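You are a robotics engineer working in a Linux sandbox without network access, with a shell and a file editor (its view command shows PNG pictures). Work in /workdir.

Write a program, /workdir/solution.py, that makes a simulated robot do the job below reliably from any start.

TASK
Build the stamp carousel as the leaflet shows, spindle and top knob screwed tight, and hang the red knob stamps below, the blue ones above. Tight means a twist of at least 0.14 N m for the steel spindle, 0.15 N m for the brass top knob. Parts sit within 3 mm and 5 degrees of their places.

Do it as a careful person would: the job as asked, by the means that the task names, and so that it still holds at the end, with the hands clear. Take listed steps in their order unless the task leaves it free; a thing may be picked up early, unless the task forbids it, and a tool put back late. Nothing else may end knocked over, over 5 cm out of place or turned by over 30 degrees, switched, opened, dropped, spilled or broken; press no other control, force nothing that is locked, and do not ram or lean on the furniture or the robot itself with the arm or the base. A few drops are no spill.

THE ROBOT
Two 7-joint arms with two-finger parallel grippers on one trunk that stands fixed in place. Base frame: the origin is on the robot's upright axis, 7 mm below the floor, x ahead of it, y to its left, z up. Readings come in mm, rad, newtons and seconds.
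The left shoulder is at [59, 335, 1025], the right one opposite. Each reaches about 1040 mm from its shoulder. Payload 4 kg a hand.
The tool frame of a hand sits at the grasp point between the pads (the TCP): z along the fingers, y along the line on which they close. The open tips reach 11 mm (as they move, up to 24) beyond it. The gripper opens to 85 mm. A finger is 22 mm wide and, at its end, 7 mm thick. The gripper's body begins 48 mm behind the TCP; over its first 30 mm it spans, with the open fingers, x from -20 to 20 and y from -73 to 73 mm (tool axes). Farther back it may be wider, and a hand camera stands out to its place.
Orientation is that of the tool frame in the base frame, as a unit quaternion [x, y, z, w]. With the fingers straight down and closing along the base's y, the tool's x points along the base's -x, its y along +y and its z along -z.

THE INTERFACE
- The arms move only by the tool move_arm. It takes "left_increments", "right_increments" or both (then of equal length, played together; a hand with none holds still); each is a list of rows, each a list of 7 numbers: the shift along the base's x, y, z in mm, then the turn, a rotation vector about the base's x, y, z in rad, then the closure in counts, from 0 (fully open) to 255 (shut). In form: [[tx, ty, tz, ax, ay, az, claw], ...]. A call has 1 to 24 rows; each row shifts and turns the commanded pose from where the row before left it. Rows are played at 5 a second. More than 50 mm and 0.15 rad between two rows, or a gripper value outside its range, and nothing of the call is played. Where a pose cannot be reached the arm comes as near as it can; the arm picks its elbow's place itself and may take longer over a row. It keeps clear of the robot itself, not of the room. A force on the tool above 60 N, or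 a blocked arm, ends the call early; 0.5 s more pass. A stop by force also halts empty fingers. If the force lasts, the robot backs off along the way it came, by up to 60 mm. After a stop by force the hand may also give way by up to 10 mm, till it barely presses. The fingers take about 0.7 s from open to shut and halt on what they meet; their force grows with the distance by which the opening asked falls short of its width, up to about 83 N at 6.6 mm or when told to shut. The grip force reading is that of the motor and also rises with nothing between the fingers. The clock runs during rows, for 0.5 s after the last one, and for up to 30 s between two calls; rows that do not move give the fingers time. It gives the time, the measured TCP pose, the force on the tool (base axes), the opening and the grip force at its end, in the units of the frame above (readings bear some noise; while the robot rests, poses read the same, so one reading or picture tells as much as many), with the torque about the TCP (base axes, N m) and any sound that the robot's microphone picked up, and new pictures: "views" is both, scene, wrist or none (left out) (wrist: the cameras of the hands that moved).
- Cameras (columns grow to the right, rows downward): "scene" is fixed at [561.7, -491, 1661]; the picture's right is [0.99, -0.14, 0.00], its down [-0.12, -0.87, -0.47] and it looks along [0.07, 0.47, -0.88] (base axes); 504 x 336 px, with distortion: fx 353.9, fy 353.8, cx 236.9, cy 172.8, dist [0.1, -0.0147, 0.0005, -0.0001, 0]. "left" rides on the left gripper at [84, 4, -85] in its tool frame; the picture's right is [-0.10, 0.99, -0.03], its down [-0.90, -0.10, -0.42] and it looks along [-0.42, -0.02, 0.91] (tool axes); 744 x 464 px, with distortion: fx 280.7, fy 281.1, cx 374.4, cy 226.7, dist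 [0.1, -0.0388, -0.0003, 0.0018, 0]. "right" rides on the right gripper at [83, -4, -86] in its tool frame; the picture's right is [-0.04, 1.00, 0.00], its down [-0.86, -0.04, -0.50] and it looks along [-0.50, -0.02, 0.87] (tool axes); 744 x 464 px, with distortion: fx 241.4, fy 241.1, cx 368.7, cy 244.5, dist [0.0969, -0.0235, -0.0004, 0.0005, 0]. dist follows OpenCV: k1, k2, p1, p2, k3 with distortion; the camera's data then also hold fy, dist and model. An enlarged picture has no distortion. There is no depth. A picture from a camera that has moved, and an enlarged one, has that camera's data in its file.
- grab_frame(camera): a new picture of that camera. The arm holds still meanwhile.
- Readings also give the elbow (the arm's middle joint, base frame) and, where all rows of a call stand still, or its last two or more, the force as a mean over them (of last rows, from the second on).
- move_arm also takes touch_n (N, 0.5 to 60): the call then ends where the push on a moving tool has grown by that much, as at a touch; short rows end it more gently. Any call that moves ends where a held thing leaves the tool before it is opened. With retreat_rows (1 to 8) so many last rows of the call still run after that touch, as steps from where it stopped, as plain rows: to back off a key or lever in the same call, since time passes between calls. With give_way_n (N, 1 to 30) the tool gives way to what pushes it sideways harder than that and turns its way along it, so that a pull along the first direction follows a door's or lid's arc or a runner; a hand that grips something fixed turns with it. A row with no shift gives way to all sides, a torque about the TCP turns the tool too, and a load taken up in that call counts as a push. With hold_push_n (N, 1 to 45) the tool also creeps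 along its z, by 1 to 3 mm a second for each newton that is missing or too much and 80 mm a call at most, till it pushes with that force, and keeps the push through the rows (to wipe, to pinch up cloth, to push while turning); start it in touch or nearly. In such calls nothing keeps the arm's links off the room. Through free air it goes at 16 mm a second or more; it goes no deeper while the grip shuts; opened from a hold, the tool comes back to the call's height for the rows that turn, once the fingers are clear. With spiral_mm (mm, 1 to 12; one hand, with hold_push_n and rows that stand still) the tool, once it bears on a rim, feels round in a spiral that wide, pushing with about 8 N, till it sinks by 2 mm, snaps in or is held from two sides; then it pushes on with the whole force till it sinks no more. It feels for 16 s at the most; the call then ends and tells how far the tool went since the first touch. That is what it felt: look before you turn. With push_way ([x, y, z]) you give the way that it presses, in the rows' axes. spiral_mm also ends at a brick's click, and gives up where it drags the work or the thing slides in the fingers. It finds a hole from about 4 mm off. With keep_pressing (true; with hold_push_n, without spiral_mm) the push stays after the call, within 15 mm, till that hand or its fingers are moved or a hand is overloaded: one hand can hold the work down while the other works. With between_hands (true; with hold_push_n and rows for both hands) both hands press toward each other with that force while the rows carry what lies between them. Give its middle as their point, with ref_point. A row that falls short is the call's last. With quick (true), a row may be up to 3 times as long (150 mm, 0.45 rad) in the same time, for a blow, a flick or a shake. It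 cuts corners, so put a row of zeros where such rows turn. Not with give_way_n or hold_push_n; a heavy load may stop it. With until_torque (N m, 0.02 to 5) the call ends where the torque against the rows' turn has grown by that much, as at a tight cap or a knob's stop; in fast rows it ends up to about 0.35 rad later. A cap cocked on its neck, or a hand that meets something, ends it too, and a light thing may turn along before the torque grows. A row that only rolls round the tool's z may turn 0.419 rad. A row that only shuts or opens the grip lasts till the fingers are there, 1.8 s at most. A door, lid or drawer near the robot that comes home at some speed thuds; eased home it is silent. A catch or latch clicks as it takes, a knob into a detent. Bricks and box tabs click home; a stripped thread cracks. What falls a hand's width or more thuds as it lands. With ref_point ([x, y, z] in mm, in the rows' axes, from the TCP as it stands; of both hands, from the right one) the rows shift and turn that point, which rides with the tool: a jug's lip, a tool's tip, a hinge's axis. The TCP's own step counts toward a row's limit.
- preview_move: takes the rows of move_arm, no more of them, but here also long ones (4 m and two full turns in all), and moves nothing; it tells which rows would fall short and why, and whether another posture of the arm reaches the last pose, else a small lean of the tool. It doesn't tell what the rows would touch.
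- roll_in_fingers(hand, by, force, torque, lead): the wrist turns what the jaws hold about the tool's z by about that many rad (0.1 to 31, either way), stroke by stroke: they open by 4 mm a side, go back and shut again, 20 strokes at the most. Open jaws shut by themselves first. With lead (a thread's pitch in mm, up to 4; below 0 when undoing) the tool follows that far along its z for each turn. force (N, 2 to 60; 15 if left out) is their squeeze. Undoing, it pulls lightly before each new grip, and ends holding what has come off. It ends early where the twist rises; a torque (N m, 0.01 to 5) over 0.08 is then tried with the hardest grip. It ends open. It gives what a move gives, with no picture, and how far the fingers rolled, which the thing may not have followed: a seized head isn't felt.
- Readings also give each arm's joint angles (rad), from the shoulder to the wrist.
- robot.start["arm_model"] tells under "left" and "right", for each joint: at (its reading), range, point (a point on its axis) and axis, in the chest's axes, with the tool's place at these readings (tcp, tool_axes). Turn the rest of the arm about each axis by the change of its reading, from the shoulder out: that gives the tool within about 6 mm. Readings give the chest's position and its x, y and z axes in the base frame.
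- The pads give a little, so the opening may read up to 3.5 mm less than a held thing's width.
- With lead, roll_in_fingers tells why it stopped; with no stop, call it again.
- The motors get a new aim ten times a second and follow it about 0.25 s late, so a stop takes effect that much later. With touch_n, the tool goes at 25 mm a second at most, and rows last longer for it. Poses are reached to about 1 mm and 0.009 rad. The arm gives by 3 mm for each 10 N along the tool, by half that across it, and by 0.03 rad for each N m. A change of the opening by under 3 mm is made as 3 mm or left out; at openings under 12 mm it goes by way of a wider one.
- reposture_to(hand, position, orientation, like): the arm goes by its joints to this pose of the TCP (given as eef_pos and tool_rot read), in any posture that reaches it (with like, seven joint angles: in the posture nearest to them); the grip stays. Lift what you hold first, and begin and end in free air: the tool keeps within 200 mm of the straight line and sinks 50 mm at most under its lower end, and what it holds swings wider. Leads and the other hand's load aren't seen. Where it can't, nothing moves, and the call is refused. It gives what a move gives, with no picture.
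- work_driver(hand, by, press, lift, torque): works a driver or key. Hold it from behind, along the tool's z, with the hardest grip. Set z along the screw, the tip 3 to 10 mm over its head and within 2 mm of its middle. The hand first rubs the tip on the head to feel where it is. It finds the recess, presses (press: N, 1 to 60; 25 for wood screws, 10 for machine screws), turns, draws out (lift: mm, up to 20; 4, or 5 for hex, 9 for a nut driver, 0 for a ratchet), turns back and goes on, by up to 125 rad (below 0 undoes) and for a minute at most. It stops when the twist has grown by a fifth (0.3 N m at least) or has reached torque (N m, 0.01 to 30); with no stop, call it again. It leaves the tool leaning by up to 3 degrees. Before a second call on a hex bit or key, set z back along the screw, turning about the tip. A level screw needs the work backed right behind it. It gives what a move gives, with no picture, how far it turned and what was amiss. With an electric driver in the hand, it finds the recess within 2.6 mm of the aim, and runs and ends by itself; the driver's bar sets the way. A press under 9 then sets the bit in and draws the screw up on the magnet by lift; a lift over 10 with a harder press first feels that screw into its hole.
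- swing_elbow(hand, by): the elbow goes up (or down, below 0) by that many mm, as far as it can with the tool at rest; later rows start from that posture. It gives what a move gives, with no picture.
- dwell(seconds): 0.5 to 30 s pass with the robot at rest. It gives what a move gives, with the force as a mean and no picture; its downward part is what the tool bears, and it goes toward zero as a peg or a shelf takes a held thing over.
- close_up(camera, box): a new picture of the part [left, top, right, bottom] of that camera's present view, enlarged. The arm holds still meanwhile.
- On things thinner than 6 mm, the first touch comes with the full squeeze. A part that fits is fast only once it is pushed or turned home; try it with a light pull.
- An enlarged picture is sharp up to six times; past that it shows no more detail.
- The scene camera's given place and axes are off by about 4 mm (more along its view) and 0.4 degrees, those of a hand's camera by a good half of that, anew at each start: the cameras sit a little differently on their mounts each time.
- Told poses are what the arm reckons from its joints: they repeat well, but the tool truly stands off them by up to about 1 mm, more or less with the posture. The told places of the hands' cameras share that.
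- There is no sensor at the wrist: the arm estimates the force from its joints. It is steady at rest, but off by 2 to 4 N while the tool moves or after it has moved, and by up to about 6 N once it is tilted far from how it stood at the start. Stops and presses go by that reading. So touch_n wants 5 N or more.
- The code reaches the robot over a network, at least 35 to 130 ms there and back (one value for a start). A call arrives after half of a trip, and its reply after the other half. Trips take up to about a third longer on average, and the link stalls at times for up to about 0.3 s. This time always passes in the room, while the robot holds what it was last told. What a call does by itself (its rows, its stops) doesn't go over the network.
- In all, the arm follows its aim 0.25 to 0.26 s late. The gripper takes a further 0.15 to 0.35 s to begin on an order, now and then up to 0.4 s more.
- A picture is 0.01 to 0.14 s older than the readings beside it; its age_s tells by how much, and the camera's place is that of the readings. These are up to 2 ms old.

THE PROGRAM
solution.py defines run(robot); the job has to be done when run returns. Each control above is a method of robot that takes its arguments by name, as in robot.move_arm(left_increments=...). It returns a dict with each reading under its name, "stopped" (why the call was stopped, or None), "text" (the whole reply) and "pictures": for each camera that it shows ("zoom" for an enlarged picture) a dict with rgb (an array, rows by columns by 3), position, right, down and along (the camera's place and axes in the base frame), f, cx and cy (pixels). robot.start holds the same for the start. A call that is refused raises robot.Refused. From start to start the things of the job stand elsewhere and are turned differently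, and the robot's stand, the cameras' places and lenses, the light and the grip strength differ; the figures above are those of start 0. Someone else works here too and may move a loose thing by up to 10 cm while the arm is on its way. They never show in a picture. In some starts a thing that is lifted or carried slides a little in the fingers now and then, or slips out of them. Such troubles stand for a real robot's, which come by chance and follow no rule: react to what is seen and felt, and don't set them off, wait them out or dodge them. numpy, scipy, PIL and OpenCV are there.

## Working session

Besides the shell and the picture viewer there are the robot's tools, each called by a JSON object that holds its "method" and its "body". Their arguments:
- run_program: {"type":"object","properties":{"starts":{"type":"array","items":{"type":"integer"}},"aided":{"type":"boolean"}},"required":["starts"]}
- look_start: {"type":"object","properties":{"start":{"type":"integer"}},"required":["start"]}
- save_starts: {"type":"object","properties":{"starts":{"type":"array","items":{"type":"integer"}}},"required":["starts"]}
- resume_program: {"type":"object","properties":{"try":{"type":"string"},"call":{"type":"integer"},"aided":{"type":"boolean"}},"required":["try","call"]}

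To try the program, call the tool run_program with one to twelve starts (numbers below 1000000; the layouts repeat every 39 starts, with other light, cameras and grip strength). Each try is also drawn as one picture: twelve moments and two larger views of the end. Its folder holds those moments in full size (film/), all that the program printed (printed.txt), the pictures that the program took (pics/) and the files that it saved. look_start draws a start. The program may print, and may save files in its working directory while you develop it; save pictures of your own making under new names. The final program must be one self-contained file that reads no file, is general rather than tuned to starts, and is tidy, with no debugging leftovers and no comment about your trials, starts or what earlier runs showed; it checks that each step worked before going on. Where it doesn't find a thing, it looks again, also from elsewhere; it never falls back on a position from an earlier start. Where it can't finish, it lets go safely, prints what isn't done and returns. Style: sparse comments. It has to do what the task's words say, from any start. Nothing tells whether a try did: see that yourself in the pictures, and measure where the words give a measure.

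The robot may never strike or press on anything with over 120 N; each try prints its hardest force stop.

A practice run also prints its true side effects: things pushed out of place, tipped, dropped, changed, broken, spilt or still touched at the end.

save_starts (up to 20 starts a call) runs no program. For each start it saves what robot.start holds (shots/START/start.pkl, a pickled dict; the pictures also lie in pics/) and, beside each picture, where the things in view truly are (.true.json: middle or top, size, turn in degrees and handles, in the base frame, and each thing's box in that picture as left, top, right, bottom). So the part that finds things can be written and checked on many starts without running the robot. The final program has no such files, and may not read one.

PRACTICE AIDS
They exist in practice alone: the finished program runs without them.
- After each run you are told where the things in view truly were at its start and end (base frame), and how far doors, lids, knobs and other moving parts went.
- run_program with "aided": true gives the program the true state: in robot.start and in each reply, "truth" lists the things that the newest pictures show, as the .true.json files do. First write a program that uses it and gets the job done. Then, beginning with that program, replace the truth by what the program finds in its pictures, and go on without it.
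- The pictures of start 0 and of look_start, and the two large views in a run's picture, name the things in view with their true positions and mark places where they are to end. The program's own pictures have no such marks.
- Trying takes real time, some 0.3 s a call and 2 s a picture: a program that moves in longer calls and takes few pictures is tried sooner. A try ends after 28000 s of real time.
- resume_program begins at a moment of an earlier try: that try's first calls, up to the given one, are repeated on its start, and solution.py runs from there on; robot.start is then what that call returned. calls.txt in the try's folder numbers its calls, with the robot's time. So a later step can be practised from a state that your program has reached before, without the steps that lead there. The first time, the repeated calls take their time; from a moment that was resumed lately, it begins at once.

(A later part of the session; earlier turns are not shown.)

```bash
cd /workdir && sed -n 1,360p dev/src/70_job.py
```

```text
# ---------------------------------------------------------------- the job

SEAT = {SPINDLE: 24, BRASS_TUBE: 42, LARGE_WHEEL: 94, BLACK_TUBE: 118, SMALL_WHEEL: 180, KNOB: 205}
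TWIST = {SPINDLE: 0.2, KNOB: 0.21}
SLANTS = {SPINDLE: [0], KNOB: [0], BRASS_TUBE: [0.4, 0.46], LARGE_WHEEL: [0.4, 0.46]}
STAMPS = {LARGE_WHEEL: RED_STAMP, SMALL_WHEEL: BLUE_STAMP}
ATTEMPTS, DETOUR, SHORT = 8, 8.0, 2.0
ANY_SLANT = [0, 0.2, -0.2, 0.4, -0.4, 0.6, -0.6]
LEANS = np.array([-0.5, -0.25, 0, 0.25, 0.5, 0.65, 0.8, 0.95])
SURVEY = [(500, 110, 1.57, 0), (580, 80, 3.14, 0.3), (400, 90, 3.14, 0.22), (580, 320, 3.14, 0.3),
          (490, 330, 4.6, 0)]


class Job:
    def __init__(self, robot):
        self.link = Link(robot)
        self.arms = [Arm(self.link, side) for side in ("left", "right")]
        self.bench = Bench()
        self.built, self.hung, self.short, self.tight = {}, {}, {}, set()
        self.failures, self.whims, self.dice = 0, {}, np.random.default_rng(0)

    def whim(self, *choice):
        """A random cost of a choice, so that each new attempt at a step differs from the last."""
        return self.failures * self.whims.setdefault((self.failures, *choice), self.dice.random())

    def other(self, arm):
        return self.arms[arm is self.arms[0]]

    @property
    def core(self):
        return [self.bench.foot, *self.built.values()]

    @property
    def wheels(self):
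        return [part for part in self.core if part.shape.slots]

    @property
    def carousel(self):
        return [*self.core, *self.hung.values()]

    def loose(self, shape=None):
        taken = self.carousel + [arm.held for arm in self.arms]
        return [part for part in self.bench.parts if shape in (None, part.shape) and part not in taken]

    def from_axis(self, points):
        return norm((points - self.bench.foot.pose.p)[..., :2]) / self.bench.scale

    def blockers(self, shape, way):
        """The loose parts that a part of this shape would brush on its way."""
        course = np.linspace(way[0].p, way[-1].p, 8)

        def blocks(part):
            tall = part.skin()[part.skin()[:, 2] > course[:, 2].min() - 3]
            return (norm((tall[:, None] - course)[..., :2]) < shape.radius * part.scale + 5).any()
        return list(filter(blocks, self.loose()))

    # ------------------------------------------------------------ moving

    def travel(self, arm, goal):
        for stretch in (710, 660):
            path = Planner(self, arm, arm.held).route(goal, stretch)
            if arm.can_follow(path):
                return arm.follow(path + [goal] * 2)
        raise OutOfReach("the way is out of reach")

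    def park(self, arm):
        """Takes a hand aside, to where its camera watches the carousel."""
        foot = self.bench.foot
        if arm.perch is None:
            x, y, z = foot.pose.p
            position = np.array([np.clip(x - 50, 430, 520), arm.sign * max(arm.sign * y + 370, 370), z + 300])
            arm.perch = arm.viewpoint(position, foot.pose.p + box([-60, 60], [-60, 60], [20, 150, 280]))
        if norm(arm.aim.p - arm.perch.p) > 1:
            self.travel(arm, arm.perch)
            arm.unwind()

    def call_in(self, arm):
        self.park(self.other(arm))
        return arm

    # ------------------------------------------------------------ looking

    def overview(self, offset=0.0):
        """Pictures of the whole table from both hands, and of their open pads."""
        views, pad_views = [], []
        for arm in self.arms:
            if self.bench.parts:
                self.park(arm)
            else:
                arm.shift(max(0.0, 1050 - arm.aim.p[2]) * UP)
                arm.sweep_to(tool_pose([460, arm.sign * 420, 1060], np.pi))
        for arm in self.arms:
            aside = arm.aim
            for x, y, yaw, lean in SURVEY:
                arm.claw = arm.counts(NARROW if lean else WIDE)
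                arm.sweep_to(tool_pose([x - abs(offset) / 2, arm.sign * (y + offset), 1040], arm.sign * yaw, -lean * Y))
                views.append(arm.look())
                if not lean and not self.bench.parts:
                    pad_views.append(arm.look(arm.pose.to_world(box([-16, 16], [-58, 58], [-20, 18]))))
            arm.claw = arm.counts(NARROW)
            arm.sweep_to(aside)
            arm.unwind()
        return views, pad_views

    def survey(self):
        bench = self.bench
        bench.parts = []
        views, pad_views = self.overview(20.0 * self.failures)
        for arm in self.arms:
            arm.mount = np.zeros(6)
            fit([(Pads(view), view) for view in pad_views if view.arm is arm],
                {arm: spread([1.8, 1.8, 4], 0, arm.bracket.R)}, (4, 2, 1, 0.8), jump=arm)
        for view in views:
            view.remount()
        bench.find_mat(views)
        bench.find_foot(views)
        bench.take_stock(views, [RED_STAMP, LARGE_WHEEL, SMALL_WHEEL])
        bench.calibrate(views, pad_views)
        bench.take_stock(views)
        bench.take_stock(views, upright=False)
        bench.calibrate(views, pad_views)
        bench.foot.pose = Pose(bench.foot.pose.p)
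        NOTE("survey", bench.scale, bench.mat.p, bench.foot.pose.p, [a.mount[:3] for a in self.arms], [k.name for k in KIT if bench.missing(k)])  # DEV

    def look_again(self):
        """Checks all parts from new places and searches for those that are not where they were."""
        bench = self.bench
        views, _ = self.overview(self.dice.uniform(-20, 60))
        shifts = square(108, 3)
        shift = shifts[sum(likeness(part, views, shifts) for part in [bench.foot, *self.wheels]).argmax()]
        if norm(shift) > 4:
            self.shift_carousel(shift)
            for arm in self.arms:
                arm.perch = None
        for part in self.loose():
            if rating(settle(part, views, spread(2, 0.03), bench.parts), views) < LIKELY + 0.05:
                bench.parts.remove(part)
        if self.wheels:
            self.review()
        bench.take_stock(views)
        bench.take_stock(views, upright=False)
        NOTE("again", shift, [k.name for k in KIT if bench.missing(k)])  # DEV

    def review(self):
        """Takes both hands clear and checks every slot."""
        for arm in self.arms:
            self.park(arm)
        self.check_slots(self.arms[0], self.wheels)

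    def look_around(self, spot, half):
        """Pictures of a place from three sides."""
        arm = self.call_in(self.arms[int(spot[1] < 0)])
        region = spot + box([-half, half], [-half, half], [-25, 25])
        arm.claw = arm.counts(NARROW)
        views = []
        for aside in ([-70, -110], [-10, 0], [-70, 110]):
            x, y = spot[:2] + aside
            position = np.array([np.clip(x, 330, 620), y, self.bench.mat.p[2] + 280])
            self.travel(arm, arm.viewpoint(position, region))
            views.append(arm.look(region))
        return views

    def inspect(self, part):
        """Makes sure how a part lies that does not plainly stand upright."""
        bench = self.bench
        views = self.look_around(part.middle, part.shape.span + 15)
        bench.parts.remove(part)
        rated, found = bench.identify(part, views, thorough=True)
        NOTE("inspect", part.shape.name, rated, found.middle, found.pose.tilt / DEG); SNAP("inspect", views, [found])  # DEV
        if rated < LIKELY:
            raise Trouble(f"the {part.shape.name} is not where it was")
        found.inspected = True
        bench.parts.append(found)

    def find_moved(self, part):
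        """Searches round the place from which a part has gone."""
        bench = self.bench
        views = self.look_around(part.middle, 140)
        bench.parts.remove(part)
        spots = part.middle + square(100, 50)
        if not bench.search(part.shape, views, 1, spots, [0 * UP]):
            bench.search(part.shape, views, 1, spots, fallen(part.shape))

    def stock(self, shape):
        """The loose parts of a shape, each well enough known to be picked up."""
        for _ in range(2):
            if not self.loose(shape):
                self.look_again()
        if not self.loose(shape):
            raise GiveUp(f"no {shape.name} was found")
        for part in self.loose(shape):
            afloat = abs(part.pose.p[2] - self.bench.ground(part.pose.p))
            if not part.inspected and (part.pose.tilt > 4 * DEG or afloat > 3 or part.quality < 0.55):
                self.inspect(part)
        return self.loose(shape)

    def shift_carousel(self, by):
        for part in self.carousel:
            part.pose = part.pose.shifted(by)

    def set_wheel(self, wheel, pose):
        """Gives a wheel a pose and takes its stamps along; returns them all."""
        wheel.pose = pose
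        places = [place for place in self.hung if place[0] is wheel]
        for place in places:
            self.hung[place].pose = hanging(*place, self.short.get(place, 0.0))
        return [wheel, *(self.hung[place] for place in places)]

    def watch(self, arm, points):
        """Pictures from both hands, placed by the carousel that they show, and what may hide things in them."""
        points = np.vstack([points, *(part.skin() for part in self.carousel)])
        points = (points[:, None] + box([-6, 6], [-6, 6], [-6, 6])).reshape(-1, 3)
        views = [hand.look(points) for hand in (arm, self.other(arm))]
        others = self.bench.parts + [views[0].hand]
        for view in views:
            fit([(part, view) for part in self.core], {view: spread([1.5, 1.5, 0.8], 0, view.tool.R.T)}, (3, 1.5),
                others, jump=view)
        slack = {view: spread(0.6, 0.0005) for view in views}
        for wheel in self.wheels:
            backing = [(sum(support(part, views, others) for part in self.set_wheel(wheel, pose)), pose)
                       for pose in turns(wheel)]
            self.set_wheel(wheel, best_first(backing)[0][1])
            slack[wheel] = spread(0.2, [0.005, 0.005, 0.015])
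        fit(list(itertools.product(self.core, views)), slack, (2, 1.2, 0.8), others)
        NOTE("  watch", views[0].tool.R @ views[0].error[:3], views[1].error[:3], [round(p.quality, 2) for p in self.core], [bearing(w.pose.R[:, 0]) / DEG for w in self.wheels])  # DEV
        if max(part.quality for part in self.core) < 0.42:
            SNAP("lost", views, self.carousel, others)  # DEV
            raise Trouble("the carousel is not where it was")
        drift = views[0].tool.R @ views[0].error[:3]
        self.shift_carousel(-drift)
        for view in views:
            view.error[:3] -= drift @ view.tool.R
            view.remount()
        return views, others

    def sight(self, arm):
        """Measures how the held part and the carousel stand to each other."""
        part = arm.held
        part.pose = arm.pose @ arm.hold
        views, others = self.watch(arm, part.skin())
        tool = views[0].tool
        expected = part.pose = tool @ arm.hold
        band, rest = part.at(part.shape.grip[0]), [other for other in others if other is not part]

        def reading(pose, doubt):
            slack = spread([doubt, 0.5, 1.5 * doubt], [0.01, 0.03 * doubt, 0.02], tool.R)
            found = settle(part.placed(pose), views, slack, rest, 2 + doubt)
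            return found.quality, found.pose
        readings = [reading(expected, 1)]
        if readings[0][0] < 0.65:
            swung = [expected.turned(angle * tool.R[:, 1], band).shifted(-sunk * UP)
                     for angle in np.arange(-16, 17) * 2.5 / max(part.shape.span, 35) for sunk in (0, 3, 6)]
            swung.sort(key=lambda pose: -support(part.placed(pose), views, rest))
            readings += [reading(expected, 3)] + [reading(pose, 2) for pose in swung[:2]]
        part.quality, part.pose = best_first(readings)[0]
        NOTE("  sight", part.quality, (tool.inverse() @ part.pose).p - arm.hold.p, part.pose.tilt / DEG); SNAP("sight", views, self.carousel + [part], others)  # DEV
        if part.quality < 0.4:
            self.feel_grip(arm)
            raise Trouble(f"the {part.shape.name} is not seen well in the hand")
        arm.hold = tool.inverse() @ part.pose

    def feel_grip(self, arm):
        part = arm.held
        arm.grip(part.width - part.shape.grip[2] - 3.5)
        if arm.width < part.width - part.shape.grip[2] - 2:
            raise Slipped(f"the {part.shape.name} is no longer in the hand")
        arm.grip(part.width - part.shape.grip[2])

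    # ------------------------------------------------------------ handling

    def reach_round(self, arm, part, slant):
        """Brings the open fingers round a part, after a last look at it."""
        self.call_in(arm)
        arm.claw = arm.counts(opening(part))
        _, poses = Planner(self, arm, part, opening(part)).grasp(slant)
        if not poses:
            raise Trouble(f"there is no room to grasp the {part.shape.name}")
        grasp = poses[-1]
        back = part.pose.axis if part.pose.tilt < 0.6 and part not in self.hung.values() else -grasp.axis
        self.travel(arm, grasp.shifted((part.shape.height - part.shape.grip[0] + 36) * back))
        before = part.at(part.shape.grip[0])
        view = arm.look(part.middle + (part.skin() - part.middle) * 1.3)
        found = settle(part.placed(part.pose), [view], spread([2, 2, 0.4], [0.01, 0.01, 0.03]),
                       [other for other in self.bench.parts if other is not part])
        moved = found.at(part.shape.grip[0]) - before
        NOTE("pick", part.shape.name, arm.side, slant, before, moved, found.quality); SNAP("pick", [view], [found])  # DEV
        if found.quality < 0.45 or norm(moved) > 5:
            if part in self.loose():
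                self.find_moved(part)
            raise Trouble(f"the {part.shape.name} is not where it was")
        part.pose, hover = found.pose, arm.aim
        if arm.go(grasp.shifted(moved), 5, touch_n=9):
            arm.go(hover, 15)
            part.doubt()
            raise Trouble(f"the fingers met something beside the {part.shape.name}")
        return hover

    def seize(self, arm, part, slant):
        hover = self.reach_round(arm, part, slant)
        arm.grip(part.width - part.shape.grip[2])
        if not -4 < arm.width - part.width < 2.5:
            self.let_go(arm, part, hover.p - arm.aim.p)
            part.doubt()
            raise Trouble(f"the fingers did not close on the {part.shape.name}")
        hold = arm.pose.inverse() @ part.pose
        arm.held, arm.hold = part, hold.shifted(-Y * arm.pose.to_local(part.at(part.shape.grip[0]))[1])

    def pick(self, arm, part, slant):
        self.seize(arm, part, slant)
        lifted = arm.aim.shifted(14 * UP)
        outward = unit((part.middle - self.bench.foot.pose.p) * [1, 1, 0])
        overhung = max(0.0, 90 - self.from_axis(part.skin()).min()) * (LARGE_WHEEL in self.built)
        arm.follow(line(arm.aim, lifted.shifted(overhung * outward), 5) + [lifted.shifted(overhung * outward + 16 * UP)])

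    def let_go(self, arm, part, away):
        if arm.held:
            part.pose = arm.pose @ arm.hold
        arm.held = arm.hold = None
        arm.grip(part.width + 10)
        arm.shift(away, 15)

    def put_down(self, arm, then=None):
        """Puts the held part on a bare spot of the mat, upright if the grip allows, in easy reach of the next arm."""
        bench, part = self.bench, arm.held
        planner = Planner(self, arm, part, opening(part))
        bench.parts.remove(part)
        room = np.minimum(bench.room(bench.bare), self.from_axis(bench.bare) - 115)
        bench.parts.append(part)

        def drawback(i):
            above = tool_pose(bench.bare[i] + 120 * UP, np.pi)
            return (4 * (then or arm).strain(above) + max(0, 90 - room[i]) / 20
                    + norm(bench.bare[i] - arm.aim.p) / 300)
        spots = bench.bare[sorted(np.flatnonzero(room > part.shape.radius + 15), key=drawback)[:24:3]]
        ways = [0 * UP] if arm.hold.tilt > np.pi - STEEPEST else fallen(part.shape)[:24:2]
        plans = [planner.placing(arm.hold, [bench.resting(part.shape, spot, way).pose]) for spot in spots for way in ways]
        _, poses = min(((cost + 0.02 * i, poses) for i, (cost, poses) in enumerate(plans)), key=lambda plan: plan[0],
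                       default=(NEVER, None))
        if not poses:
            raise Trouble(f"there is no room to put the {part.shape.name} down")
        goal = poses[0] @ arm.hold
        self.travel(arm, poses[0].shifted(25 * UP))
        part.pose = arm.pose @ arm.hold
        view = arm.look(part.middle + (part.skin() - part.middle) * 1.4)
        if settle(part, [view], spread([1.5, 0.3, 1.5], [0.01, 0.08, 0.01], view.tool.R), reach=4).quality > LIKELY:
            arm.hold = view.tool.inverse() @ part.pose
        NOTE("put down", part.shape.name, goal.p, part.quality); SNAP("down", [view], [part])  # DEV
        self.carry(arm, goal.shifted(8 * UP), 5, touch_n=8)
        self.lower(arm, 16)
        self.let_go(arm, part, -45 * arm.aim.axis)
        part.doubt()

    def carry(self, arm, goal, step=40.0, **options):
        """Takes the held part straight to a pose, without turning it about its own axis."""
        now = arm.pose @ arm.hold
        return arm.go(arm.aim.turned(swing(now.axis, goal.axis), now.p).shifted(goal.p - now.p), step, **options)

    def lower(self, arm, depth):
        """Lowers the held part until it rests on something, and eases off."""
        if arm.shift(-depth * UP, 1.2, touch_n=6):
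```

```bash
cd /workdir && sed -n 360,700p dev/src/70_job.py; cat dev/rec.py
```

```text
        if arm.shift(-depth * UP, 1.2, touch_n=6):
            arm.shift(0.3 * UP)
            return True
        return False

    def align(self, arm, goal, tolerance):
        """Brings the held part to the pose that goal() names on the carousel, by sight."""
        for leeway in (0, 0.1, 0.3, 0.5, 0.7):
            self.sight(arm)
            part = arm.held
            error = max(norm((part.at(z) - goal().p)[:2]) for z in (0, min(part.shape.height, 50)))
            self.carry(arm, goal(), 10)
            if error < tolerance + leeway:
                return
        raise Trouble(f"the {arm.held.shape.name} could not be lined up")

    def fetch(self, shape, ways):
        """Picks up a part with the hand that can best take it along one of the ways; returns hand and way."""
        for arm in self.arms:
            if arm.held:
                planner = Planner(self, arm, arm.held, arm.held.width + 10)
                costs = [planner.placing(arm.hold, way)[0] + NEVER * len(self.blockers(shape, way)) for way in ways]
                if arm.held.shape is shape and min(costs) < 15:
                    return arm, int(np.argmin(costs))
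                self.put_down(arm)
        for _ in range(6):
            parts = self.stock(shape)
            blockers = [set(self.blockers(shape, way)) for way in ways]
            grips = list(itertools.product(self.arms, SLANTS.get(shape, ANY_SLANT)))
            taking = np.array([[Planner(self, arm, part, opening(part)).grasp(slant)[0] if part.pose.tilt < 0.6
                                else NEVER for arm, slant in grips] for part in parts])
            placing = np.array([[Planner(self, arm, parts[0], parts[0].width + 10).placing(
                grip_on(parts[0], slant).inverse(), way)[0] + 2 * abs(slant) for arm, slant in grips] for way in ways])
            direct = taking[:, None] + placing
            costs = np.minimum(direct.min(2), placing.min(1) + DETOUR)
            costs += DETOUR * np.array([[len(others - {part}) for others in blockers] for part in parts])
            i, j = min(zip(*linear_sum_assignment(costs)), key=lambda pair: costs[pair])
            NOTE("fetch", shape.name, taking[i].min(), placing[j].min(), costs[i, j])  # DEV
            if placing[j].min() >= NEVER:
                raise OutOfReach(f"the place of the {shape.name} is out of reach")
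            if blockers[j] - {parts[i]}:
                self.move_over((blockers[j] - {parts[i]}).pop())
            elif direct[i, j].min() > placing[j].min() + DETOUR:
                self.move_over(parts[i], grips[placing[j].argmin()][0])
            else:
                arm, slant = grips[direct[i, j].argmin()]
                self.pick(arm, parts[i], slant)
                return arm, j
        raise Trouble(f"no good grasp on the {shape.name} was found")

    def best_grip(self, part):
        """Cost, arm and slant of the best grasp of a part that is only to be moved; a tube may be taken by either end."""
        poses, grips = [part.pose], []
        if part.shape in (BRASS_TUBE, BLACK_TUBE) and part.pose.tilt > 0.6:
            poses.append(part.pose.turned(np.pi * part.pose.R[:, 0], part.middle))
        for part.pose, arm in itertools.product(poses, self.arms):
            planner, tilt = Planner(self, arm, part, opening(part)), part.pose.tilt
            for slant in ANY_SLANT if tilt < 0.6 else np.outer([1, -1], tilt - LEANS).ravel():
                cost = planner.grasp(slant)[0] + 2 * abs(slant - 0.1) + DETOUR * (abs(slant) > STEEPEST - 0.06)
                grips.append((cost, arm, slant, part.pose))
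        *grip, part.pose = min(grips, key=lambda grip: grip[0])
        return grip

    def move_over(self, part, then=None):
        """Stands up a fallen part, takes one out of the way or into better reach; or else one that hems it in."""
        for near in sorted(self.loose(), key=lambda other: norm(other.middle - part.middle))[:3]:
            cost, arm, slant = self.best_grip(near)
            NOTE("move over", near.shape.name, cost, slant)  # DEV
            if cost < NEVER and norm(near.middle - part.middle) < 140:
                self.pick(arm, near, slant)
                return self.put_down(arm, then)
        raise Trouble(f"there is no room to grasp the {part.shape.name}")

    def bring(self, arm, way, yaws=None):
        _, poses = Planner(self, arm, arm.held, arm.held.width + 10).placing(arm.hold, way, yaws)
        if not poses:
            raise OutOfReach(f"the {arm.held.shape.name} cannot be placed as it is held")
        self.travel(arm, poses[0])

    # ------------------------------------------------------------ the spindle and what goes on it

    def on_axis(self, height):
        return Pose(self.bench.foot.at(height))

    def wheel_yaws(self, shape):
        """The large wheel's slots face past the loose parts, and one slot of the small wheel is in line with one."""
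        if shape is SMALL_WHEEL:
            return bearing(self.built[LARGE_WHEEL].pose.R[:, 0]) + np.arange(20) * np.pi / 10
        yaws = np.arange(60) * 6 * DEG
        wheels = [Part(shape, self.on_axis(SEAT[shape]).turned(yaw * UP), self.bench.scale) for yaw in yaws[:12]]
        blocked = np.tile([sum(len(self.blockers(RED_STAMP, way_in(wheel, slot))) for slot in range(5))
                           for wheel in wheels], 5)
        blocked = 3 * blocked + np.roll(blocked, 1) + np.roll(blocked, -1)
        return yaws[blocked <= blocked.min() + 3 * self.failures]

    def make_room(self):
        for part in self.loose():
            if part.shape is not LARGE_WHEEL and self.from_axis(part.middle) < max(97, 84 + part.shape.radius):
                self.move_over(part)

    def mount(self, shape):
        """Puts a part on the foot's stud or on the spindle."""
        tip = 36 if shape is SPINDLE else 215
        way = [self.on_axis(tip + 16), self.on_axis(SEAT[shape])]
        arm, _ = self.fetch(shape, [way])
        part = arm.held
        try:
            self.bring(arm, way, self.wheel_yaws(shape) if shape.slots else None)
            self.align(arm, lambda: self.on_axis(tip + 5), 0.7)
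            self.thread(arm, way)
        except Slipped as slip:
            print(slip)
        self.let_go(arm, part, 35 * (UP if arm.aim.tilt > 2.9 else -arm.aim.axis) * (shape not in TWIST))
        self.confirm(arm, part, 7 if shape in TWIST else 0)

    def thread(self, arm, way):
        shape = arm.held.shape

        def above(pose):
            return (arm.pose @ arm.hold).p[2] - pose.p[2]
        touched = self.lower(arm, 24)
        if not touched and above(way[1]) > 6:
            touched = arm.shift((5 - above(way[1])) * UP, 5, touch_n=10)
        if not touched:
            self.lower(arm, above(way[1]) + 4)
        NOTE("  lowered", above(way[1]), arm.reading("ft_force"))  # DEV
        if above(way[1]) > 8:
            self.sight(arm)
            if above(way[1]) > 8:
                arm.shift(-above(way[0]) * UP, 8)
                raise Trouble(f"the {shape.name} did not go on")

    def confirm(self, arm, part, proud=0.0):
        """Checks that a part sits in its place on the spindle, or at most so far above it."""
        self.built.pop(part.shape, None)
        seat = self.on_axis(SEAT[part.shape]).turned(bearing(part.pose.R[:, 0]) * UP)
        part.pose = seat.shifted(0.8 * proud * UP)
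        views, others = self.watch(arm, part.skin())
        part.pose.p[:2] = seat.p[:2] = self.bench.foot.pose.p[:2]
        if part.shape.slots:
            find_slots(part, views, others)
        settle(part, views, spread([0.4, 0.4, 2.5], [0.005, 0.005, 0.03]), others)
        NOTE("  confirm", part.shape.name, part.pose.p - seat.p, part.quality); SNAP("confirm", views, self.carousel + [part], others)  # DEV
        if part.quality < 0.38:
            self.bench.parts.remove(part)
            raise Slipped(f"the {part.shape.name} is not on the carousel")
        gap = part.pose.p[2] - self.on_axis(SEAT[part.shape]).p[2]
        part.pose = self.on_axis(SEAT[part.shape]).turned(bearing(part.pose.R[:, 0]) * UP)
        self.built[part.shape] = part
        return gap < proud + 2.7

    def tighten(self, shape):
        part = self.built[shape]
        grasp = part.pose @ grip_on(part, 0)
        arm = min(self.arms, key=lambda arm: norm(arm.aim.p - grasp.p))
        if norm(arm.aim.p - grasp.p) > 15:
            arm = min(self.arms, key=lambda arm: Planner(self, arm, part, opening(part)).grasp(0)[0])
            self.reach_round(arm, part, 0)
        arm.go(tool_pose(grasp.p + UP, yaw_and_lean(arm.aim)[0]), 5)
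        tight = any(arm.roll(TWIST[shape]) for _ in range(4)) or arm.twist_pressing(TWIST[shape])
        arm.grip(part.width + 12)
        arm.shift((part.shape.height - part.shape.grip[0] + 30) * UP, 15)
        if not (self.confirm(arm, part) and tight):
            raise Trouble(f"the {shape.name} is not screwed down tight")
        self.tight.add(shape)

    # ------------------------------------------------------------ the stamps

    def hang(self, wheel, slots):
        arm, choice = self.fetch(STAMPS[wheel.shape], [way_in(wheel, slot) for slot in slots])
        part, slot = arm.held, slots[choice]
        rim = wheel.shape.radius - wheel.shape.place
        self.bring(arm, way_in(wheel, slot))
        self.sight(arm)
        self.carry(arm, way_in(wheel, slot)[0], 10)
        self.carry(arm, hanging(wheel, slot, rim + 8, 5), 5, touch_n=8)
        self.align(arm, lambda: hanging(wheel, slot, rim + 7, 4.5), 1.5)
        self.slide_in(arm, wheel, slot)

    def slide_in(self, arm, wheel, slot):
        part = arm.held
        try:
            self.carry(arm, hanging(wheel, slot, -0.3, 4.5), 2.5, touch_n=6)
            self.sight(arm)
            short = norm((part.at(HEAD) - hanging(wheel, slot).p)[:2])
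            NOTE("  slid", slot, short, arm.reading("ft_force"))  # DEV
            if short > 5:
                self.carry(arm, way_in(wheel, slot)[0], 5)
                raise Trouble(f"the {part.shape.name} did not slide into its slot")
            self.carry(arm, hanging(wheel, slot, -0.3, 0.3), 2, touch_n=7)
        except Slipped as slip:
            print(slip)
        self.let_go(arm, part, -35 * arm.aim.axis)
        self.hung[wheel, slot], self.short[wheel, slot] = part, 0.0
        self.check_slots(arm, [wheel])
        if (wheel, slot) not in self.hung:
            raise Slipped(f"the {part.shape.name} does not hang in its slot")

    def check_slots(self, arm, wheels):
        """Finds which slots hold a stamp, and how far from the slot's end it hangs."""
        views, others = self.watch(arm, self.bench.foot.skin())
        for place in [(wheel, slot) for wheel in wheels for slot in range(wheel.shape.slots)]:
            known, home = self.hung.get(place), hanging(*place)
            rest = [other for other in others if other is not known]
            guesses = [Part(STAMPS[place[0].shape], hanging(*place, out), self.bench.scale) for out in range(0, 14, 2)]
            found = settle(max(guesses, key=lambda guess: support(guess, views, rest)), views,
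                           spread([1.5, 1.2, 0.5], [0.01, 0.01, 0], home.R), rest)
            hue = max(likeness(found, [view], edges=0)[0] for view in views)
            if known or found.quality > 0.3: NOTE("    hung", place[1], home.to_local(found.middle), found.pose.tilt / DEG, found.quality, found.evidence, hue)  # DEV
            if found.evidence > 30 and found.quality > 0.5 and (known or hue > 0.4):
                if not known:
                    self.hung[place] = found
                    self.bench.parts.append(found)
                self.hung[place].pose, self.short[place] = found.pose, home.to_local(found.at(HEAD))[0]
            elif known and found.evidence > 30 and found.quality < 0.4 and hue < 0.3:
                self.bench.parts.remove(self.hung.pop(place))
        SNAP("hung", views, self.carousel, others)  # DEV

    def push_home(self, wheel, slot):
        """Takes hold of a stamp that hangs short of its slot's end and slides it in."""
        part = self.hung[wheel, slot]
        _, arm, slant = self.best_grip(part)
        self.seize(arm, part, slant)
        del self.hung[wheel, slot]
        arm.shift(4 * UP, 2)
        self.slide_in(arm, wheel, slot)

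    # ------------------------------------------------------------ the order of work

    def recover(self, trouble):
        """After a slip, and after every third failure, empties the hands and looks at everything anew."""
        slipped = isinstance(trouble, Slipped)
        if slipped or self.failures % 3 == 0:
            for arm in self.arms:
                if arm.held and slipped:
                    self.bench.parts.remove(arm.held)
                    self.let_go(arm, arm.held, -30 * arm.aim.axis)
                elif arm.held:
                    self.put_down(arm)
            self.look_again()

    def persist(self, step, *arguments):
        trouble = None
        for self.failures in range(ATTEMPTS):
            try:
                if trouble and step != self.survey:
                    self.recover(trouble)
                return step(*arguments)
            except Trouble as new:
                print(f"Trying again: {new}.")
                trouble = new
        raise trouble

    def next_stamp(self, wheel):
        """Hangs or moves one stamp; False if every slot of the wheel holds one at its end already."""
        empty = [slot for slot in range(wheel.shape.slots) if (wheel, slot) not in self.hung]
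        short = [place for place in self.hung if place[0] is wheel and self.short[place] > SHORT]
        if short:
            self.push_home(*short[0])
        elif empty:
            self.hang(wheel, empty)
        return bool(short or empty)

    def fill(self, wheel):
        """True if there was anything to do."""
        for count in range(3 * wheel.shape.slots):
            if not self.persist(self.next_stamp, wheel):
                return count > 0
        raise Trouble(f"the {STAMPS[wheel.shape].name}s do not stay in their slots")

    def build(self):
        self.persist(self.survey)
        for shape in SEAT:
            if shape is LARGE_WHEEL:
                self.persist(self.make_room)
            self.persist(self.mount, shape)
            if shape in TWIST:
                self.persist(self.tighten, shape)
            if shape is LARGE_WHEEL:
                self.fill(self.built[LARGE_WHEEL])
        self.fill(self.built[SMALL_WHEEL])
        for _ in range(3):
            self.persist(self.review)
            if not any([self.fill(wheel) for wheel in self.wheels]):
                break

    def stand_clear(self):
        for arm in sorted(self.arms, key=lambda arm: not arm.held):
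            if arm.held:
                self.put_down(arm)
            if self.bench.parts:
                self.park(arm)

    def undone(self):
        steps = [f"the {shape.name} is not on" for shape in SEAT if shape not in self.built]
        steps += [f"the {shape.name} is not tight" for shape in TWIST if shape in self.built.keys() - self.tight]
        for wheel, shape in STAMPS.items():
            home = sum(part.shape is shape and self.short[place] <= SHORT for place, part in self.hung.items())
            if home < wheel.slots:
                steps.append(f"{wheel.slots - home} of the {shape.name}s are not in place")
        return steps


def way_in(wheel, slot):
    """A stamp's pose clear of the wheel's rim before a slot, and at that slot's end."""
    clear = wheel.shape.radius - wheel.shape.place + STAMPS[wheel.shape].radius + 9
    return [hanging(wheel, slot, clear, 5), hanging(wheel, slot)]


def hanging(wheel, slot, out=0.0, up=0.0):
    """The pose of a stamp in a wheel's slot, or so far out of it and above it."""
    angle = bearing(wheel.pose.R[:, 0]) + 2 * np.pi * slot / wheel.shape.slots
    offset = (wheel.shape.place + out) * heading(angle) + (PLATE - HEAD + up) * UP
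    return Pose(wheel.pose.p + wheel.scale * offset, turn(angle * UP))


def run(robot):
    job = Job(robot)
    for work in (job.build, functools.partial(job.persist, job.stand_clear)):
        try:
            work()
        except Exception as error:
            print(f"Stopped: {error}.")
            import traceback; NOTE(traceback.format_exc()[-900:])  # DEV
    undone = job.undone()
    print(f"Not done: {'; '.join(undone)}." if undone else "The carousel is built and all stamps hang on it.")


# ---- dev recorder
import pickle as _pk
class _Rec:
    def __init__(s,robot):
        s._r=robot; s.Refused=robot.Refused; s.start=robot.start; s._f=open('log.pkl','wb'); s._n=0; s._put('start',{},robot.start)
    def _put(s,name,kw,r):
        r=dict(r); r['pictures']={c:{**p,'rgb':cv2.imencode('.png',p['rgb'],[cv2.IMWRITE_PNG_COMPRESSION,1])[1]} for c,p in r.get('pictures',{}).items()}
        _pk.dump((name,kw,r),s._f); s._f.flush()
    def __getattr__(s,name):
        def f(**kw):
            r=getattr(s._r,name)(**kw); s._n+=1; s._put(name,kw,r)
            _S['n']=s._n; _S['t']=r.get('time_s',_S['t'])
            if r.get('stopped'): NOTE('     !',name,r['stopped'][:70])
            for k in r:
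                if 'sound' in k or 'short' in k or 'heard' in k: NOTE('     !',k,str(r[k])[:300])
            return r
        return f
_run=run
def run(robot):
    _run(_Rec(robot))

_S={'n':0,'t':0,'f':open('notes.txt','w')}
def _fmt(a):
    if isinstance(a,(float,np.floating)): return '%.3g'%a if abs(a)<1 else '%.1f'%a
    if isinstance(a,np.ndarray): return '['+' '.join('%.1f'%v for v in a.ravel())+']'
    if isinstance(a,(list,tuple)): return '('+' '.join(map(_fmt,a))+')'
    return str(a)
def NOTE(*a): _S['f'].write('%d %ds '%(_S['n'],_S['t'])+' '.join(map(_fmt,a))+'\n'); _S['f'].flush()
_print=print
def print(*a): NOTE('>>>',*a); _print('%ds'%_S['t'],*a)
def TRACE(name,score,rated,p):
    if rated>.4: NOTE('      cand',name,score,rated,p.middle,p.pose.tilt/DEG)
def SNAP(name,views,parts,others=None):
    ims=[]
    for v in views:
        im=np.zeros((464,744,3),np.uint8); a=(255*(v.rgb[:464,:744,::-1]/255.)**.8).astype(np.uint8); im[:a.shape[0],:a.shape[1]]=a
        for p in parts:
            for u in v.project(p.seen(v,others or parts)[0]): cv2.circle(im,(int(u[0]*8),int(u[1]*8)),6,(255,0,255),-1,cv2.LINE_AA,3)
        ims.append(im)
    cv2.imwrite('s%04d_%s.jpg'%(_S['n'],name),np.hstack(ims),[cv2.IMWRITE_JPEG_QUALITY,88])
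```

```bash
cd /workdir && cat dev/src/20_view.py dev/src/30_fit.py dev/src/40_bench.py
```

```text
# ---------------------------------------------------------------- pictures

class View:
    """A picture from a hand's camera, placed by that arm's present estimate of the camera's mount."""

    def __init__(self, picture, arm):
        self.arm, self.rgb, self.gap = arm, picture["rgb"], arm.width
        self.size = self.rgb.shape[1::-1]
        self.focus = np.array([picture["f"], picture.get("fy", picture["f"])])
        self.middle = np.array([picture["cx"], picture["cy"]])
        self.dist = picture.get("dist", np.zeros(5))
        self.told = camera_pose(picture)
        self.tool = Pose(self.told.p - arm.pose.R @ arm.bracket.p, arm.pose.R)
        self.hand, self.error = Hand(self.tool, self.gap, arm.bracket), np.zeros(6)
        self.remount()

    def remount(self):
        shift, twist = (self.arm.mount + self.error).reshape(2, 3) @ self.tool.R.T
        self.pose = self.told.turned(twist).shifted(shift)
        self.hand.pose = self.tool.shifted(self.tool.R @ self.error[:3])

    def moved_to(self, tool, hand=None):
        view = copy.copy(self)
        view.tool, view.told, view.hand = tool, tool @ self.arm.bracket, hand or copy.copy(self.hand)
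        view.remount()
        return view

    def project(self, points):
        x, y, z = np.moveaxis(self.pose.to_local(points), -1, 0)
        x, y = x / np.maximum(z, 1.0), y / np.maximum(z, 1.0)
        k1, k2, p1, p2 = self.dist[:4]
        r2 = np.minimum(x * x + y * y, 3.2)
        gain = 1 + (k1 + k2 * r2) * r2 + 2 * np.clip(p1 * y + p2 * x, -0.01, 0.01)
        return np.stack([x * gain + p2 * r2, y * gain + p1 * r2], -1) * self.focus + self.middle

    def frames(self, points, margin=3):
        pixels = self.project(points)
        return ((pixels > margin) & (pixels < np.subtract(self.size, margin + 1))).all(-1)

    def shows(self, points, margin=3):
        shown = self.frames(points, margin)
        shown[shown] = ~self.hand.hides(points[shown], self.pose.p, count=10)
        return shown

    def normals(self, points, across):
        """The picture's directions across an outline, and how many pixels a millimetre makes there."""
        pixels = self.project(points)
        along = unit(self.project(points + np.cross(across, unit(points - self.pose.p))) - pixels)
        normals = along[:, ::-1] * [1, -1]
        return normals, abs(dot(self.project(points + across) - pixels, normals))

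    def slopes(self):
        return slopes(self.rgb)

    def cues(self):
        """Coarse maps for searching: edges in eight directions, then the hues."""
        shrink = min(1.0, 300 / self.focus[0])
        rgb = cv2.resize(self.rgb, None, fx=shrink, fy=shrink, interpolation=cv2.INTER_AREA)
        dx, dy = slopes(cv2.medianBlur(rgb, 3))
        maps = [firmness(contrast(dx, dy, way)) for way in heading(np.arange(8) * np.pi / 8).astype(np.float32)]
        maps = [cv2.GaussianBlur(image, (0, 0), 0.8) for image in maps]
        r, g, b = cv2.split(cv2.GaussianBlur(rgb, (0, 0), 1).astype(np.float32) + 8)
        for value, weak, strong in [(1 - g / r, 0.35, 0.55), (1 - r / g, 0.08, 0.2), (1 - g / b, 0.12, 0.3),
                                    (1 - b / g, 0.3, 0.5), (np.maximum(r, g) + 4 * abs(g - b), 120, 70),
                                    (np.minimum(r, b), 80, 130)]:
            maps.append(np.clip((value - weak) / (strong - weak), 0, 1))
        return np.array(maps), shrink


def camera_pose(picture):
    axes = np.column_stack([picture[key] for key in ("right", "down", "along")])
    return Pose(picture["position"], Rotation.from_matrix(axes).as_matrix())


def slopes(rgb):
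    tones = cv2.GaussianBlur(np.sqrt(rgb.astype(np.float32) + 12), (0, 0), 0.7)
    return [cv2.Sobel(tones, cv2.CV_32F, dx, 1 - dx, scale=1 / 8) for dx in (1, 0)]


def contrast(dx, dy, normal):
    c, s = normal[..., :1], normal[..., 1:2]
    return np.maximum(norm(dx * c + dy * s) - norm(dy * c - dx * s), 0)


def firmness(strength):
    return strength ** 2 / (strength ** 2 + 0.3 ** 2)


def sample(image, pixels):
    pixels = pixels.astype(np.float32)
    return cv2.remap(image, pixels[..., 0], pixels[..., 1], cv2.INTER_LINEAR, borderMode=cv2.BORDER_REPLICATE)


# ---------------------------------------------------------------- fitting outlines

SIZE = "the common size of all parts"
LIKELY, SURE = 0.47, 0.6


def spread(shift, twist, axes=np.eye(3)):
    """How far a pose may be off, as a matrix that scales six unit errors."""
    return np.kron(np.eye(2), axes) * np.r_[np.ones(3) * shift, np.ones(3) * twist]


class Trace:
    """The contrast across a body's outline in one view, up to reach mm from it."""

    def __init__(self, body, view, reach, others):
        self.body, self.view = body, view
        self.points, self.across = body.seen(view, others)
        if len(self.points):
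            normals, zoom = view.normals(self.points, self.across)
            self.grain = 1 / np.median(zoom)
            self.reach, self.step = max(reach, 2.5 * self.grain), 0.6 * self.grain
            self.half = int(self.reach / self.step) + 1
            self.offsets = self.step * np.arange(-self.half, self.half + 1)
            pixels = view.project(self.points[:, None] + self.offsets[:, None] * self.across[:, None])
            self.strength = contrast(*(sample(image, pixels) for image in view.slopes), normals[:, None])

    def lever(self, thing):
        """How a small move of the thing shifts each point across the outline."""
        if thing is self.body:
            return np.hstack([self.across, np.cross(self.points - thing.middle, self.across)])
        if thing is self.view or thing is self.view.arm:
            axes = self.view.tool.R
            return -np.hstack([self.across @ axes, np.cross(self.points - self.view.pose.p, self.across) @ axes])
        if thing is SIZE and isinstance(self.body, Part):
            return dot(self.across, self.points - self.body.pose.p)[:, None]
        return np.zeros((len(self.points), 1 if thing is SIZE else 6))

    def votes(self, shifts):
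        index = np.clip(np.rint(shifts / self.step).astype(int) + self.half + 1, 0, 2 * self.half + 2)
        table = gaussian_filter1d(firmness(self.strength / 2), self.reach / self.step / 12, axis=1)
        return np.take_along_axis(np.pad(table, ((0, 0), (1, 1))), index, 1).sum(0)

    def matches(self):
        """For each point the offset of the likeliest edge and the trust in it."""
        before, here, after = self.strength[:, :-2], self.strength[:, 1:-1], self.strength[:, 2:]
        peak = (here > before) & (here >= after)
        offsets = self.offsets[1:-1] + peak * self.step * (after - before) / (4 * here - 2 * before - 2 * after + 1e-9)
        near = peak * np.exp(-2.5 * (offsets / self.reach) ** 2)
        best = np.arange(len(here)), (near * here / (here + 1.0)).argmax(1)
        return offsets[best], (near * firmness(here))[best]


def nudge(thing, by, bodies):
    if thing is SIZE:
        for part in bodies:
            if isinstance(part, Part):
                part.scale *= 1 + by[0]
    elif isinstance(thing, Part):
        thing.pose = thing.pose.turned(by[3:], thing.middle).shifted(by[:3])
    elif isinstance(thing, View):
        thing.error = thing.error + by
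    else:
        thing.mount = thing.mount + by


def fit(pairs, slack, reaches=(3, 2, 1.2, 0.8, 0.8), others=(), jump=None):
    """Moves the things in slack until the outlines of the (body, view) pairs lie on the pictures' edges.

    The thing named as jump is first tried at many places, to get past nearer wrong edges.
    """
    bodies = list(dict.fromkeys(body for body, _ in pairs))
    moved = {thing: np.zeros(len(scales)) for thing, scales in slack.items()}

    def trace(reach):
        for _, view in pairs:
            view.remount()
        return [t for t in (Trace(*pair, reach, others) for pair in pairs) if len(t.points)]

    def move(thing, by):
        moved[thing] += by
        nudge(thing, slack[thing] @ by, bodies)

    if jump is not None:
        tries = np.random.default_rng(0).normal(size=(6, 3000)) * np.linspace(0, 1.5, 3000) ** 0.5
        votes = sum(t.votes(t.lever(jump) @ slack[jump] @ tries) for t in trace(2 * reaches[0]))
        move(jump, tries[:, np.argmax(votes * (1 - 0.008 * dot(tries.T, tries.T)))])
    for reach in reaches:
        traces = trace(reach)
        if not traces:
            break
        levers = np.vstack([np.hstack([t.lever(thing) @ slack[thing] for thing in slack]) for t in traces])
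        offsets, trust = np.hstack([t.matches() for t in traces])
        noise = np.hstack([np.full(len(t.points), np.hypot(0.5 * t.grain, 0.2)) for t in traces])
        prior, step = np.hstack(list(moved.values())), np.zeros(levers.shape[1])
        for tolerance in (reach + noise, reach / 3 + noise, noise, noise):
            weights = trust / (2 * noise) ** 2 / (1 + ((offsets - levers @ step) / tolerance) ** 2)
            weighted = levers.T * weights
            step = np.linalg.solve(weighted @ levers + np.eye(len(step)), weighted @ offsets - prior)
        for thing, by in zip(slack, np.split(step, np.cumsum([len(scales) for scales in slack.values()]))):
            move(thing, by)
    traces = trace(1.2)
    for body in bodies:
        trust = np.hstack([[0.0] * 5] + [t.matches()[1] for t in traces if t.body is body])
        body.quality, body.evidence = trust.mean(), len(trust) - 5


def settle(part, views, slack, others=(), reach=3.0):
    fit([(part, view) for view in views], {part: slack}, (reach, reach / 2, 1.0, 0.8), others, jump=part)
    return part


def likeness(part, views, shifts=np.zeros((1, 3)), edges=56):
    """How well the views bear out the part's outline and hue at each of the shifts."""
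    total, weight = np.zeros(len(shifts)), 0.0
    for view in views:
        if not view.frames(np.array([part.pose.p, part.top]), -10).any():
            continue
        points, across = part.outline(view.pose.p, rough=True)
        some = np.linspace(0, len(points) - 1, edges).astype(int)
        points, across = points[some], across[some]
        layers = np.rint(bearing(view.normals(points, across)[0]) * 8 / np.pi).astype(int) % 8
        if part.shape.hue:
            ring = heading(np.arange(18.0))
            patch = part.at(part.shape.grip[0]) + 5 * ring @ view.pose.R.T
            if part.shape.slots:
                patch = part.at(PLATE) + 0.5 * part.shape.radius * ring
            points, layers = np.vstack([points, patch]), np.r_[layers, [part.shape.hue] * len(patch)]
        shown = view.shows(points)
        maps, shrink = view.cues
        pixels = ((view.project(points[shown] + shifts[:, None]) + 0.5) * shrink).astype(int)
        inside = np.clip(pixels, 0, np.subtract(maps.shape[:0:-1], 1))
        found = maps[layers[shown], inside[..., 1], inside[..., 0]] * (pixels == inside).all(-1)
        total += found.sum(1) / len(points)
        weight += shown.mean()
    return total / (weight + 0.4)


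def rating(part, views):
    """Of a part that has just been fitted: over SURE where it is plainly there."""
    if part.shape.hue and likeness(part, views, edges=0)[0] < 0.25:
        return 0.0
    return (part.quality + likeness(part, views)[0]) / 2


def support(part, views, others):
    traces = [Trace(part, view, 2, others) for view in views]
    return sum(t.matches()[1].sum() for t in traces if len(t.points))


def turns(wheel):
    pitch = 2 * np.pi / wheel.shape.slots
    return [wheel.pose.turned(angle * wheel.pose.axis) for angle in wrap(np.arange(0, pitch, 0.04), pitch)]


def find_slots(wheel, views, others):
    others = [other for other in others if other is not wheel]
    wheel.pose = max(turns(wheel), key=lambda pose: support(wheel.placed(pose), views, others))


# ---------------------------------------------------------------- what lies on the table

KIT = {LARGE_WHEEL: 1, SMALL_WHEEL: 1, RED_STAMP: 5, BLUE_STAMP: 4, SPINDLE: 1, KNOB: 1,
       BLACK_TUBE: 1, BRASS_TUBE: 1}
MAT = 7.7


def square(half, step):
    line = np.arange(-half, half + step / 2, step)
    return box(line, line, [0])


def ground_plan(views, layer, points):
    """A hue's map on the points, one row for each view, NaN where that view does not show them."""
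    rows = []
    for view in views:
        maps, shrink = view.cues
        pixels = np.clip(view.project(points) * shrink, 0, np.subtract(maps.shape[:0:-1], 1)).round().astype(int)
        rows.append(np.where(view.shows(points), maps[layer, pixels[:, 1], pixels[:, 0]], np.nan))
    return np.ma.masked_invalid(rows)


def leaning(shape):
    return np.arctan(MAT / 1.4 / shape.radius) * heading(np.arange(8) * np.pi / 4)


def fallen(shape):
    """The attitudes in which a part that has fallen comes to rest, as turn vectors."""
    if shape.slots:
        return np.vstack([np.pi * X, (np.pi - np.arctan(19 / (shape.radius - 13))) * heading(np.arange(12) * np.pi / 6)])
    lying = (72 if shape is KNOB else 90) * DEG * heading(np.arange(24) * np.pi / 12)
    return np.vstack([lying, np.pi * X]) if shape is KNOB else lying


class Bench:
    """The mat and the parts, as last seen."""

    def __init__(self):
        self.parts, self.scale = [], 0.96

    def find_mat(self, views, level=None):
        area = box(np.arange(120, 960, 4), np.arange(-640, 640, 4), [0])
        if level is None:
            level = min(range(700, 800, 4), key=lambda z: ground_plan(views, GREEN, area[::23] + z * UP).var(0).sum())
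        green = ground_plan(views, GREEN, area + level * UP).mean(0).filled(0).reshape(-1, 320)
        self.bare = area[cv2.erode(green, np.ones((11, 11))).ravel() > 0.6][::29] + level * UP
        green = cv2.morphologyEx(np.uint8(green > 0.6), cv2.MORPH_OPEN, np.ones((5, 5)))
        count, labels, stats, _ = cv2.connectedComponentsWithStats(green)
        if count < 2 or stats[1:, -1].max() < 4000:
            raise Trouble("the mat was not found")
        cells = area[labels.ravel() == 1 + stats[1:, -1].argmax(), :2]
        middle, size, angle = cv2.minAreaRect(cells.astype(np.float32))
        yaw = wrap((angle + 90 * (size[0] > size[1])) * DEG, np.pi)
        self.mat, self.half = Pose([*middle, level], turn(yaw * UP)), np.sort(size) / 2

    def off_mat(self, points):
        return (abs(self.mat.to_local(points)[..., :2]) - self.half).max(-1)

    def ground(self, points):
        return self.mat.p[2] - MAT * self.scale * np.clip(0.5 + self.off_mat(points) / 10, 0, 1)

    def resting(self, shape, spot, attitude):
        part = Part(shape, Pose(spot, turn(attitude)), self.scale)
        low = part.skin()[:, 2].min()
        return part.placed(part.pose.shifted([*(spot - part.middle)[:2], self.ground(spot) - low]))

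    def room(self, spots):
        """The distance from spots on the table to the nearest known part."""
        room = np.full(len(spots), 1000.0)
        for part in self.parts:
            for height in stations(part.shape.height, 20) * part.shape.height:
                room = np.minimum(room, norm((spots - part.at(height))[:, :2]) - part.shape.radius * part.scale)
        return room

    def cloud(self, without):
        return np.vstack([part.skin() for part in self.parts if part is not without])

    def headroom(self, points):
        """How far the points are above the table and before the leaflet that leans behind the mat."""
        x, _, z = self.mat.to_local(points).T
        before = (self.half[0] + 40 - x) * np.sin(60 * DEG) + z * np.cos(60 * DEG)
        return np.minimum(points[:, 2] - self.ground(points), np.where(z > 30, before, np.inf))

    def best_near(self, shape, views, spot, attitude, half):
        part = self.resting(shape, spot, attitude)
        shifts = square(half, 2.5)
        shifts[:, 2] = self.ground(spot + shifts) - self.ground(spot)
        scores = likeness(part, views, shifts) * (self.room(spot + shifts) > 4)
        return scores.max(), part.placed(part.pose.shifted(shifts[scores.argmax()]))

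    def examine(self, part, views):
        """Fits a part and rates it."""
        settle(part, views, spread(2, [0.05, 0.05, 0]), self.parts, 4)
        if part.shape.slots:
            find_slots(part, views, self.parts)
        settle(part, views, spread(1.5, 0.03), self.parts)
        return rating(part, views) - 0.01 * part.pose.tilt, part

    def identify(self, part, views, thorough=False):
        """The best reading of what stands about where the part is."""
        readings = [self.examine(part, views)]
        if thorough or readings[0][0] < SURE or readings[0][1].pose.tilt > 4 * DEG:
            ways = [*fallen(part.shape)]
            if abs(self.off_mat(part.middle)) < part.shape.radius + 15 and part.shape.radius > 15:
                ways += [*leaning(part.shape)]
            guesses = best_first(self.best_near(part.shape, views, part.middle, way, 20) for way in ways)
            readings += [self.examine(guess, views) for _, guess in guesses[:3]]
        return best_first(readings)[0]

    def search(self, shape, views, count, spots, ways):
        """Adds up to so many parts of a shape that stand on the tiles round the spots."""
        guesses = best_first(self.best_near(shape, views, spot, way, 25) for spot in spots for way in ways)
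        tried, readings, found = [], [], []
        for score, guess in guesses:
            if score < 0.25 or len(tried) > count + 3 or sum(rated > SURE for rated, _ in readings) >= count:
                break
            if all(norm(guess.middle - spot) > 20 for spot in tried + [part.middle for _, part in readings]):
                tried.append(guess.middle)
                readings.append(self.identify(guess, views))
                TRACE(shape.name, score, *readings[-1])  # DEV
        for rated, part in best_first(readings):
            if rated > LIKELY and len(found) < count and self.room(part.middle[None])[0] > 4:
                found.append(part)
                self.parts.append(part)
        return found

    def missing(self, shape):
        return KIT[shape] - sum(part.shape is shape for part in self.parts)

    def tiles(self, margin):
        xs, ys = (np.arange(-half, half + 25, 50) for half in self.half + margin)
        return self.mat.to_world(box(xs, ys, [0]))

    def find_foot(self, views):
        guesses = best_first(self.best_near(FOOT, views, spot, 0 * UP, 25) for spot in self.tiles(-50))[:6]
        for _, foot in guesses:
            fit([(foot, view) for view in views], {foot: spread(3, 0), SIZE: np.array([[0.03]])}, (8, 5, 3, 2),
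                jump=foot)
        foot = max((foot for _, foot in guesses), key=lambda foot: foot.quality)
        if foot.quality < 0.4:
            raise Trouble("the foot was not found")
        self.foot, self.scale, self.parts = foot, foot.scale, [foot]
        self.find_mat(views, foot.pose.p[2])

    def take_stock(self, views, shapes=KIT, upright=True):
        for shape in filter(self.missing, shapes):
            self.search(shape, views, self.missing(shape), self.tiles(100), [0 * UP] if upright else fallen(shape)[::2])

    def calibrate(self, views, pad_views):
        """Fits parts, size and camera mounts together."""
        slack = {SIZE: np.array([[0.02]]), **{part: spread(3, 0.03) for part in self.parts}}
        for view in views:
            slack.update({view: spread(0.4, 0.0007), view.arm: spread(1, 0.005)})
        pairs = [(Pads(view), view) for view in pad_views] + list(itertools.product(self.parts, views))
        fit(pairs, slack, (4, 3, 2, 1.5), self.parts)
        self.scale = self.foot.scale
        standing = [part for part in self.parts if self.off_mat(part.middle) < -8 and part.pose.tilt < 3 * DEG]
        self.mat.p[2] = np.median([part.pose.p[2] for part in standing])


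def best_first(rated):
    return sorted(rated, key=lambda pair: -pair[0])
```

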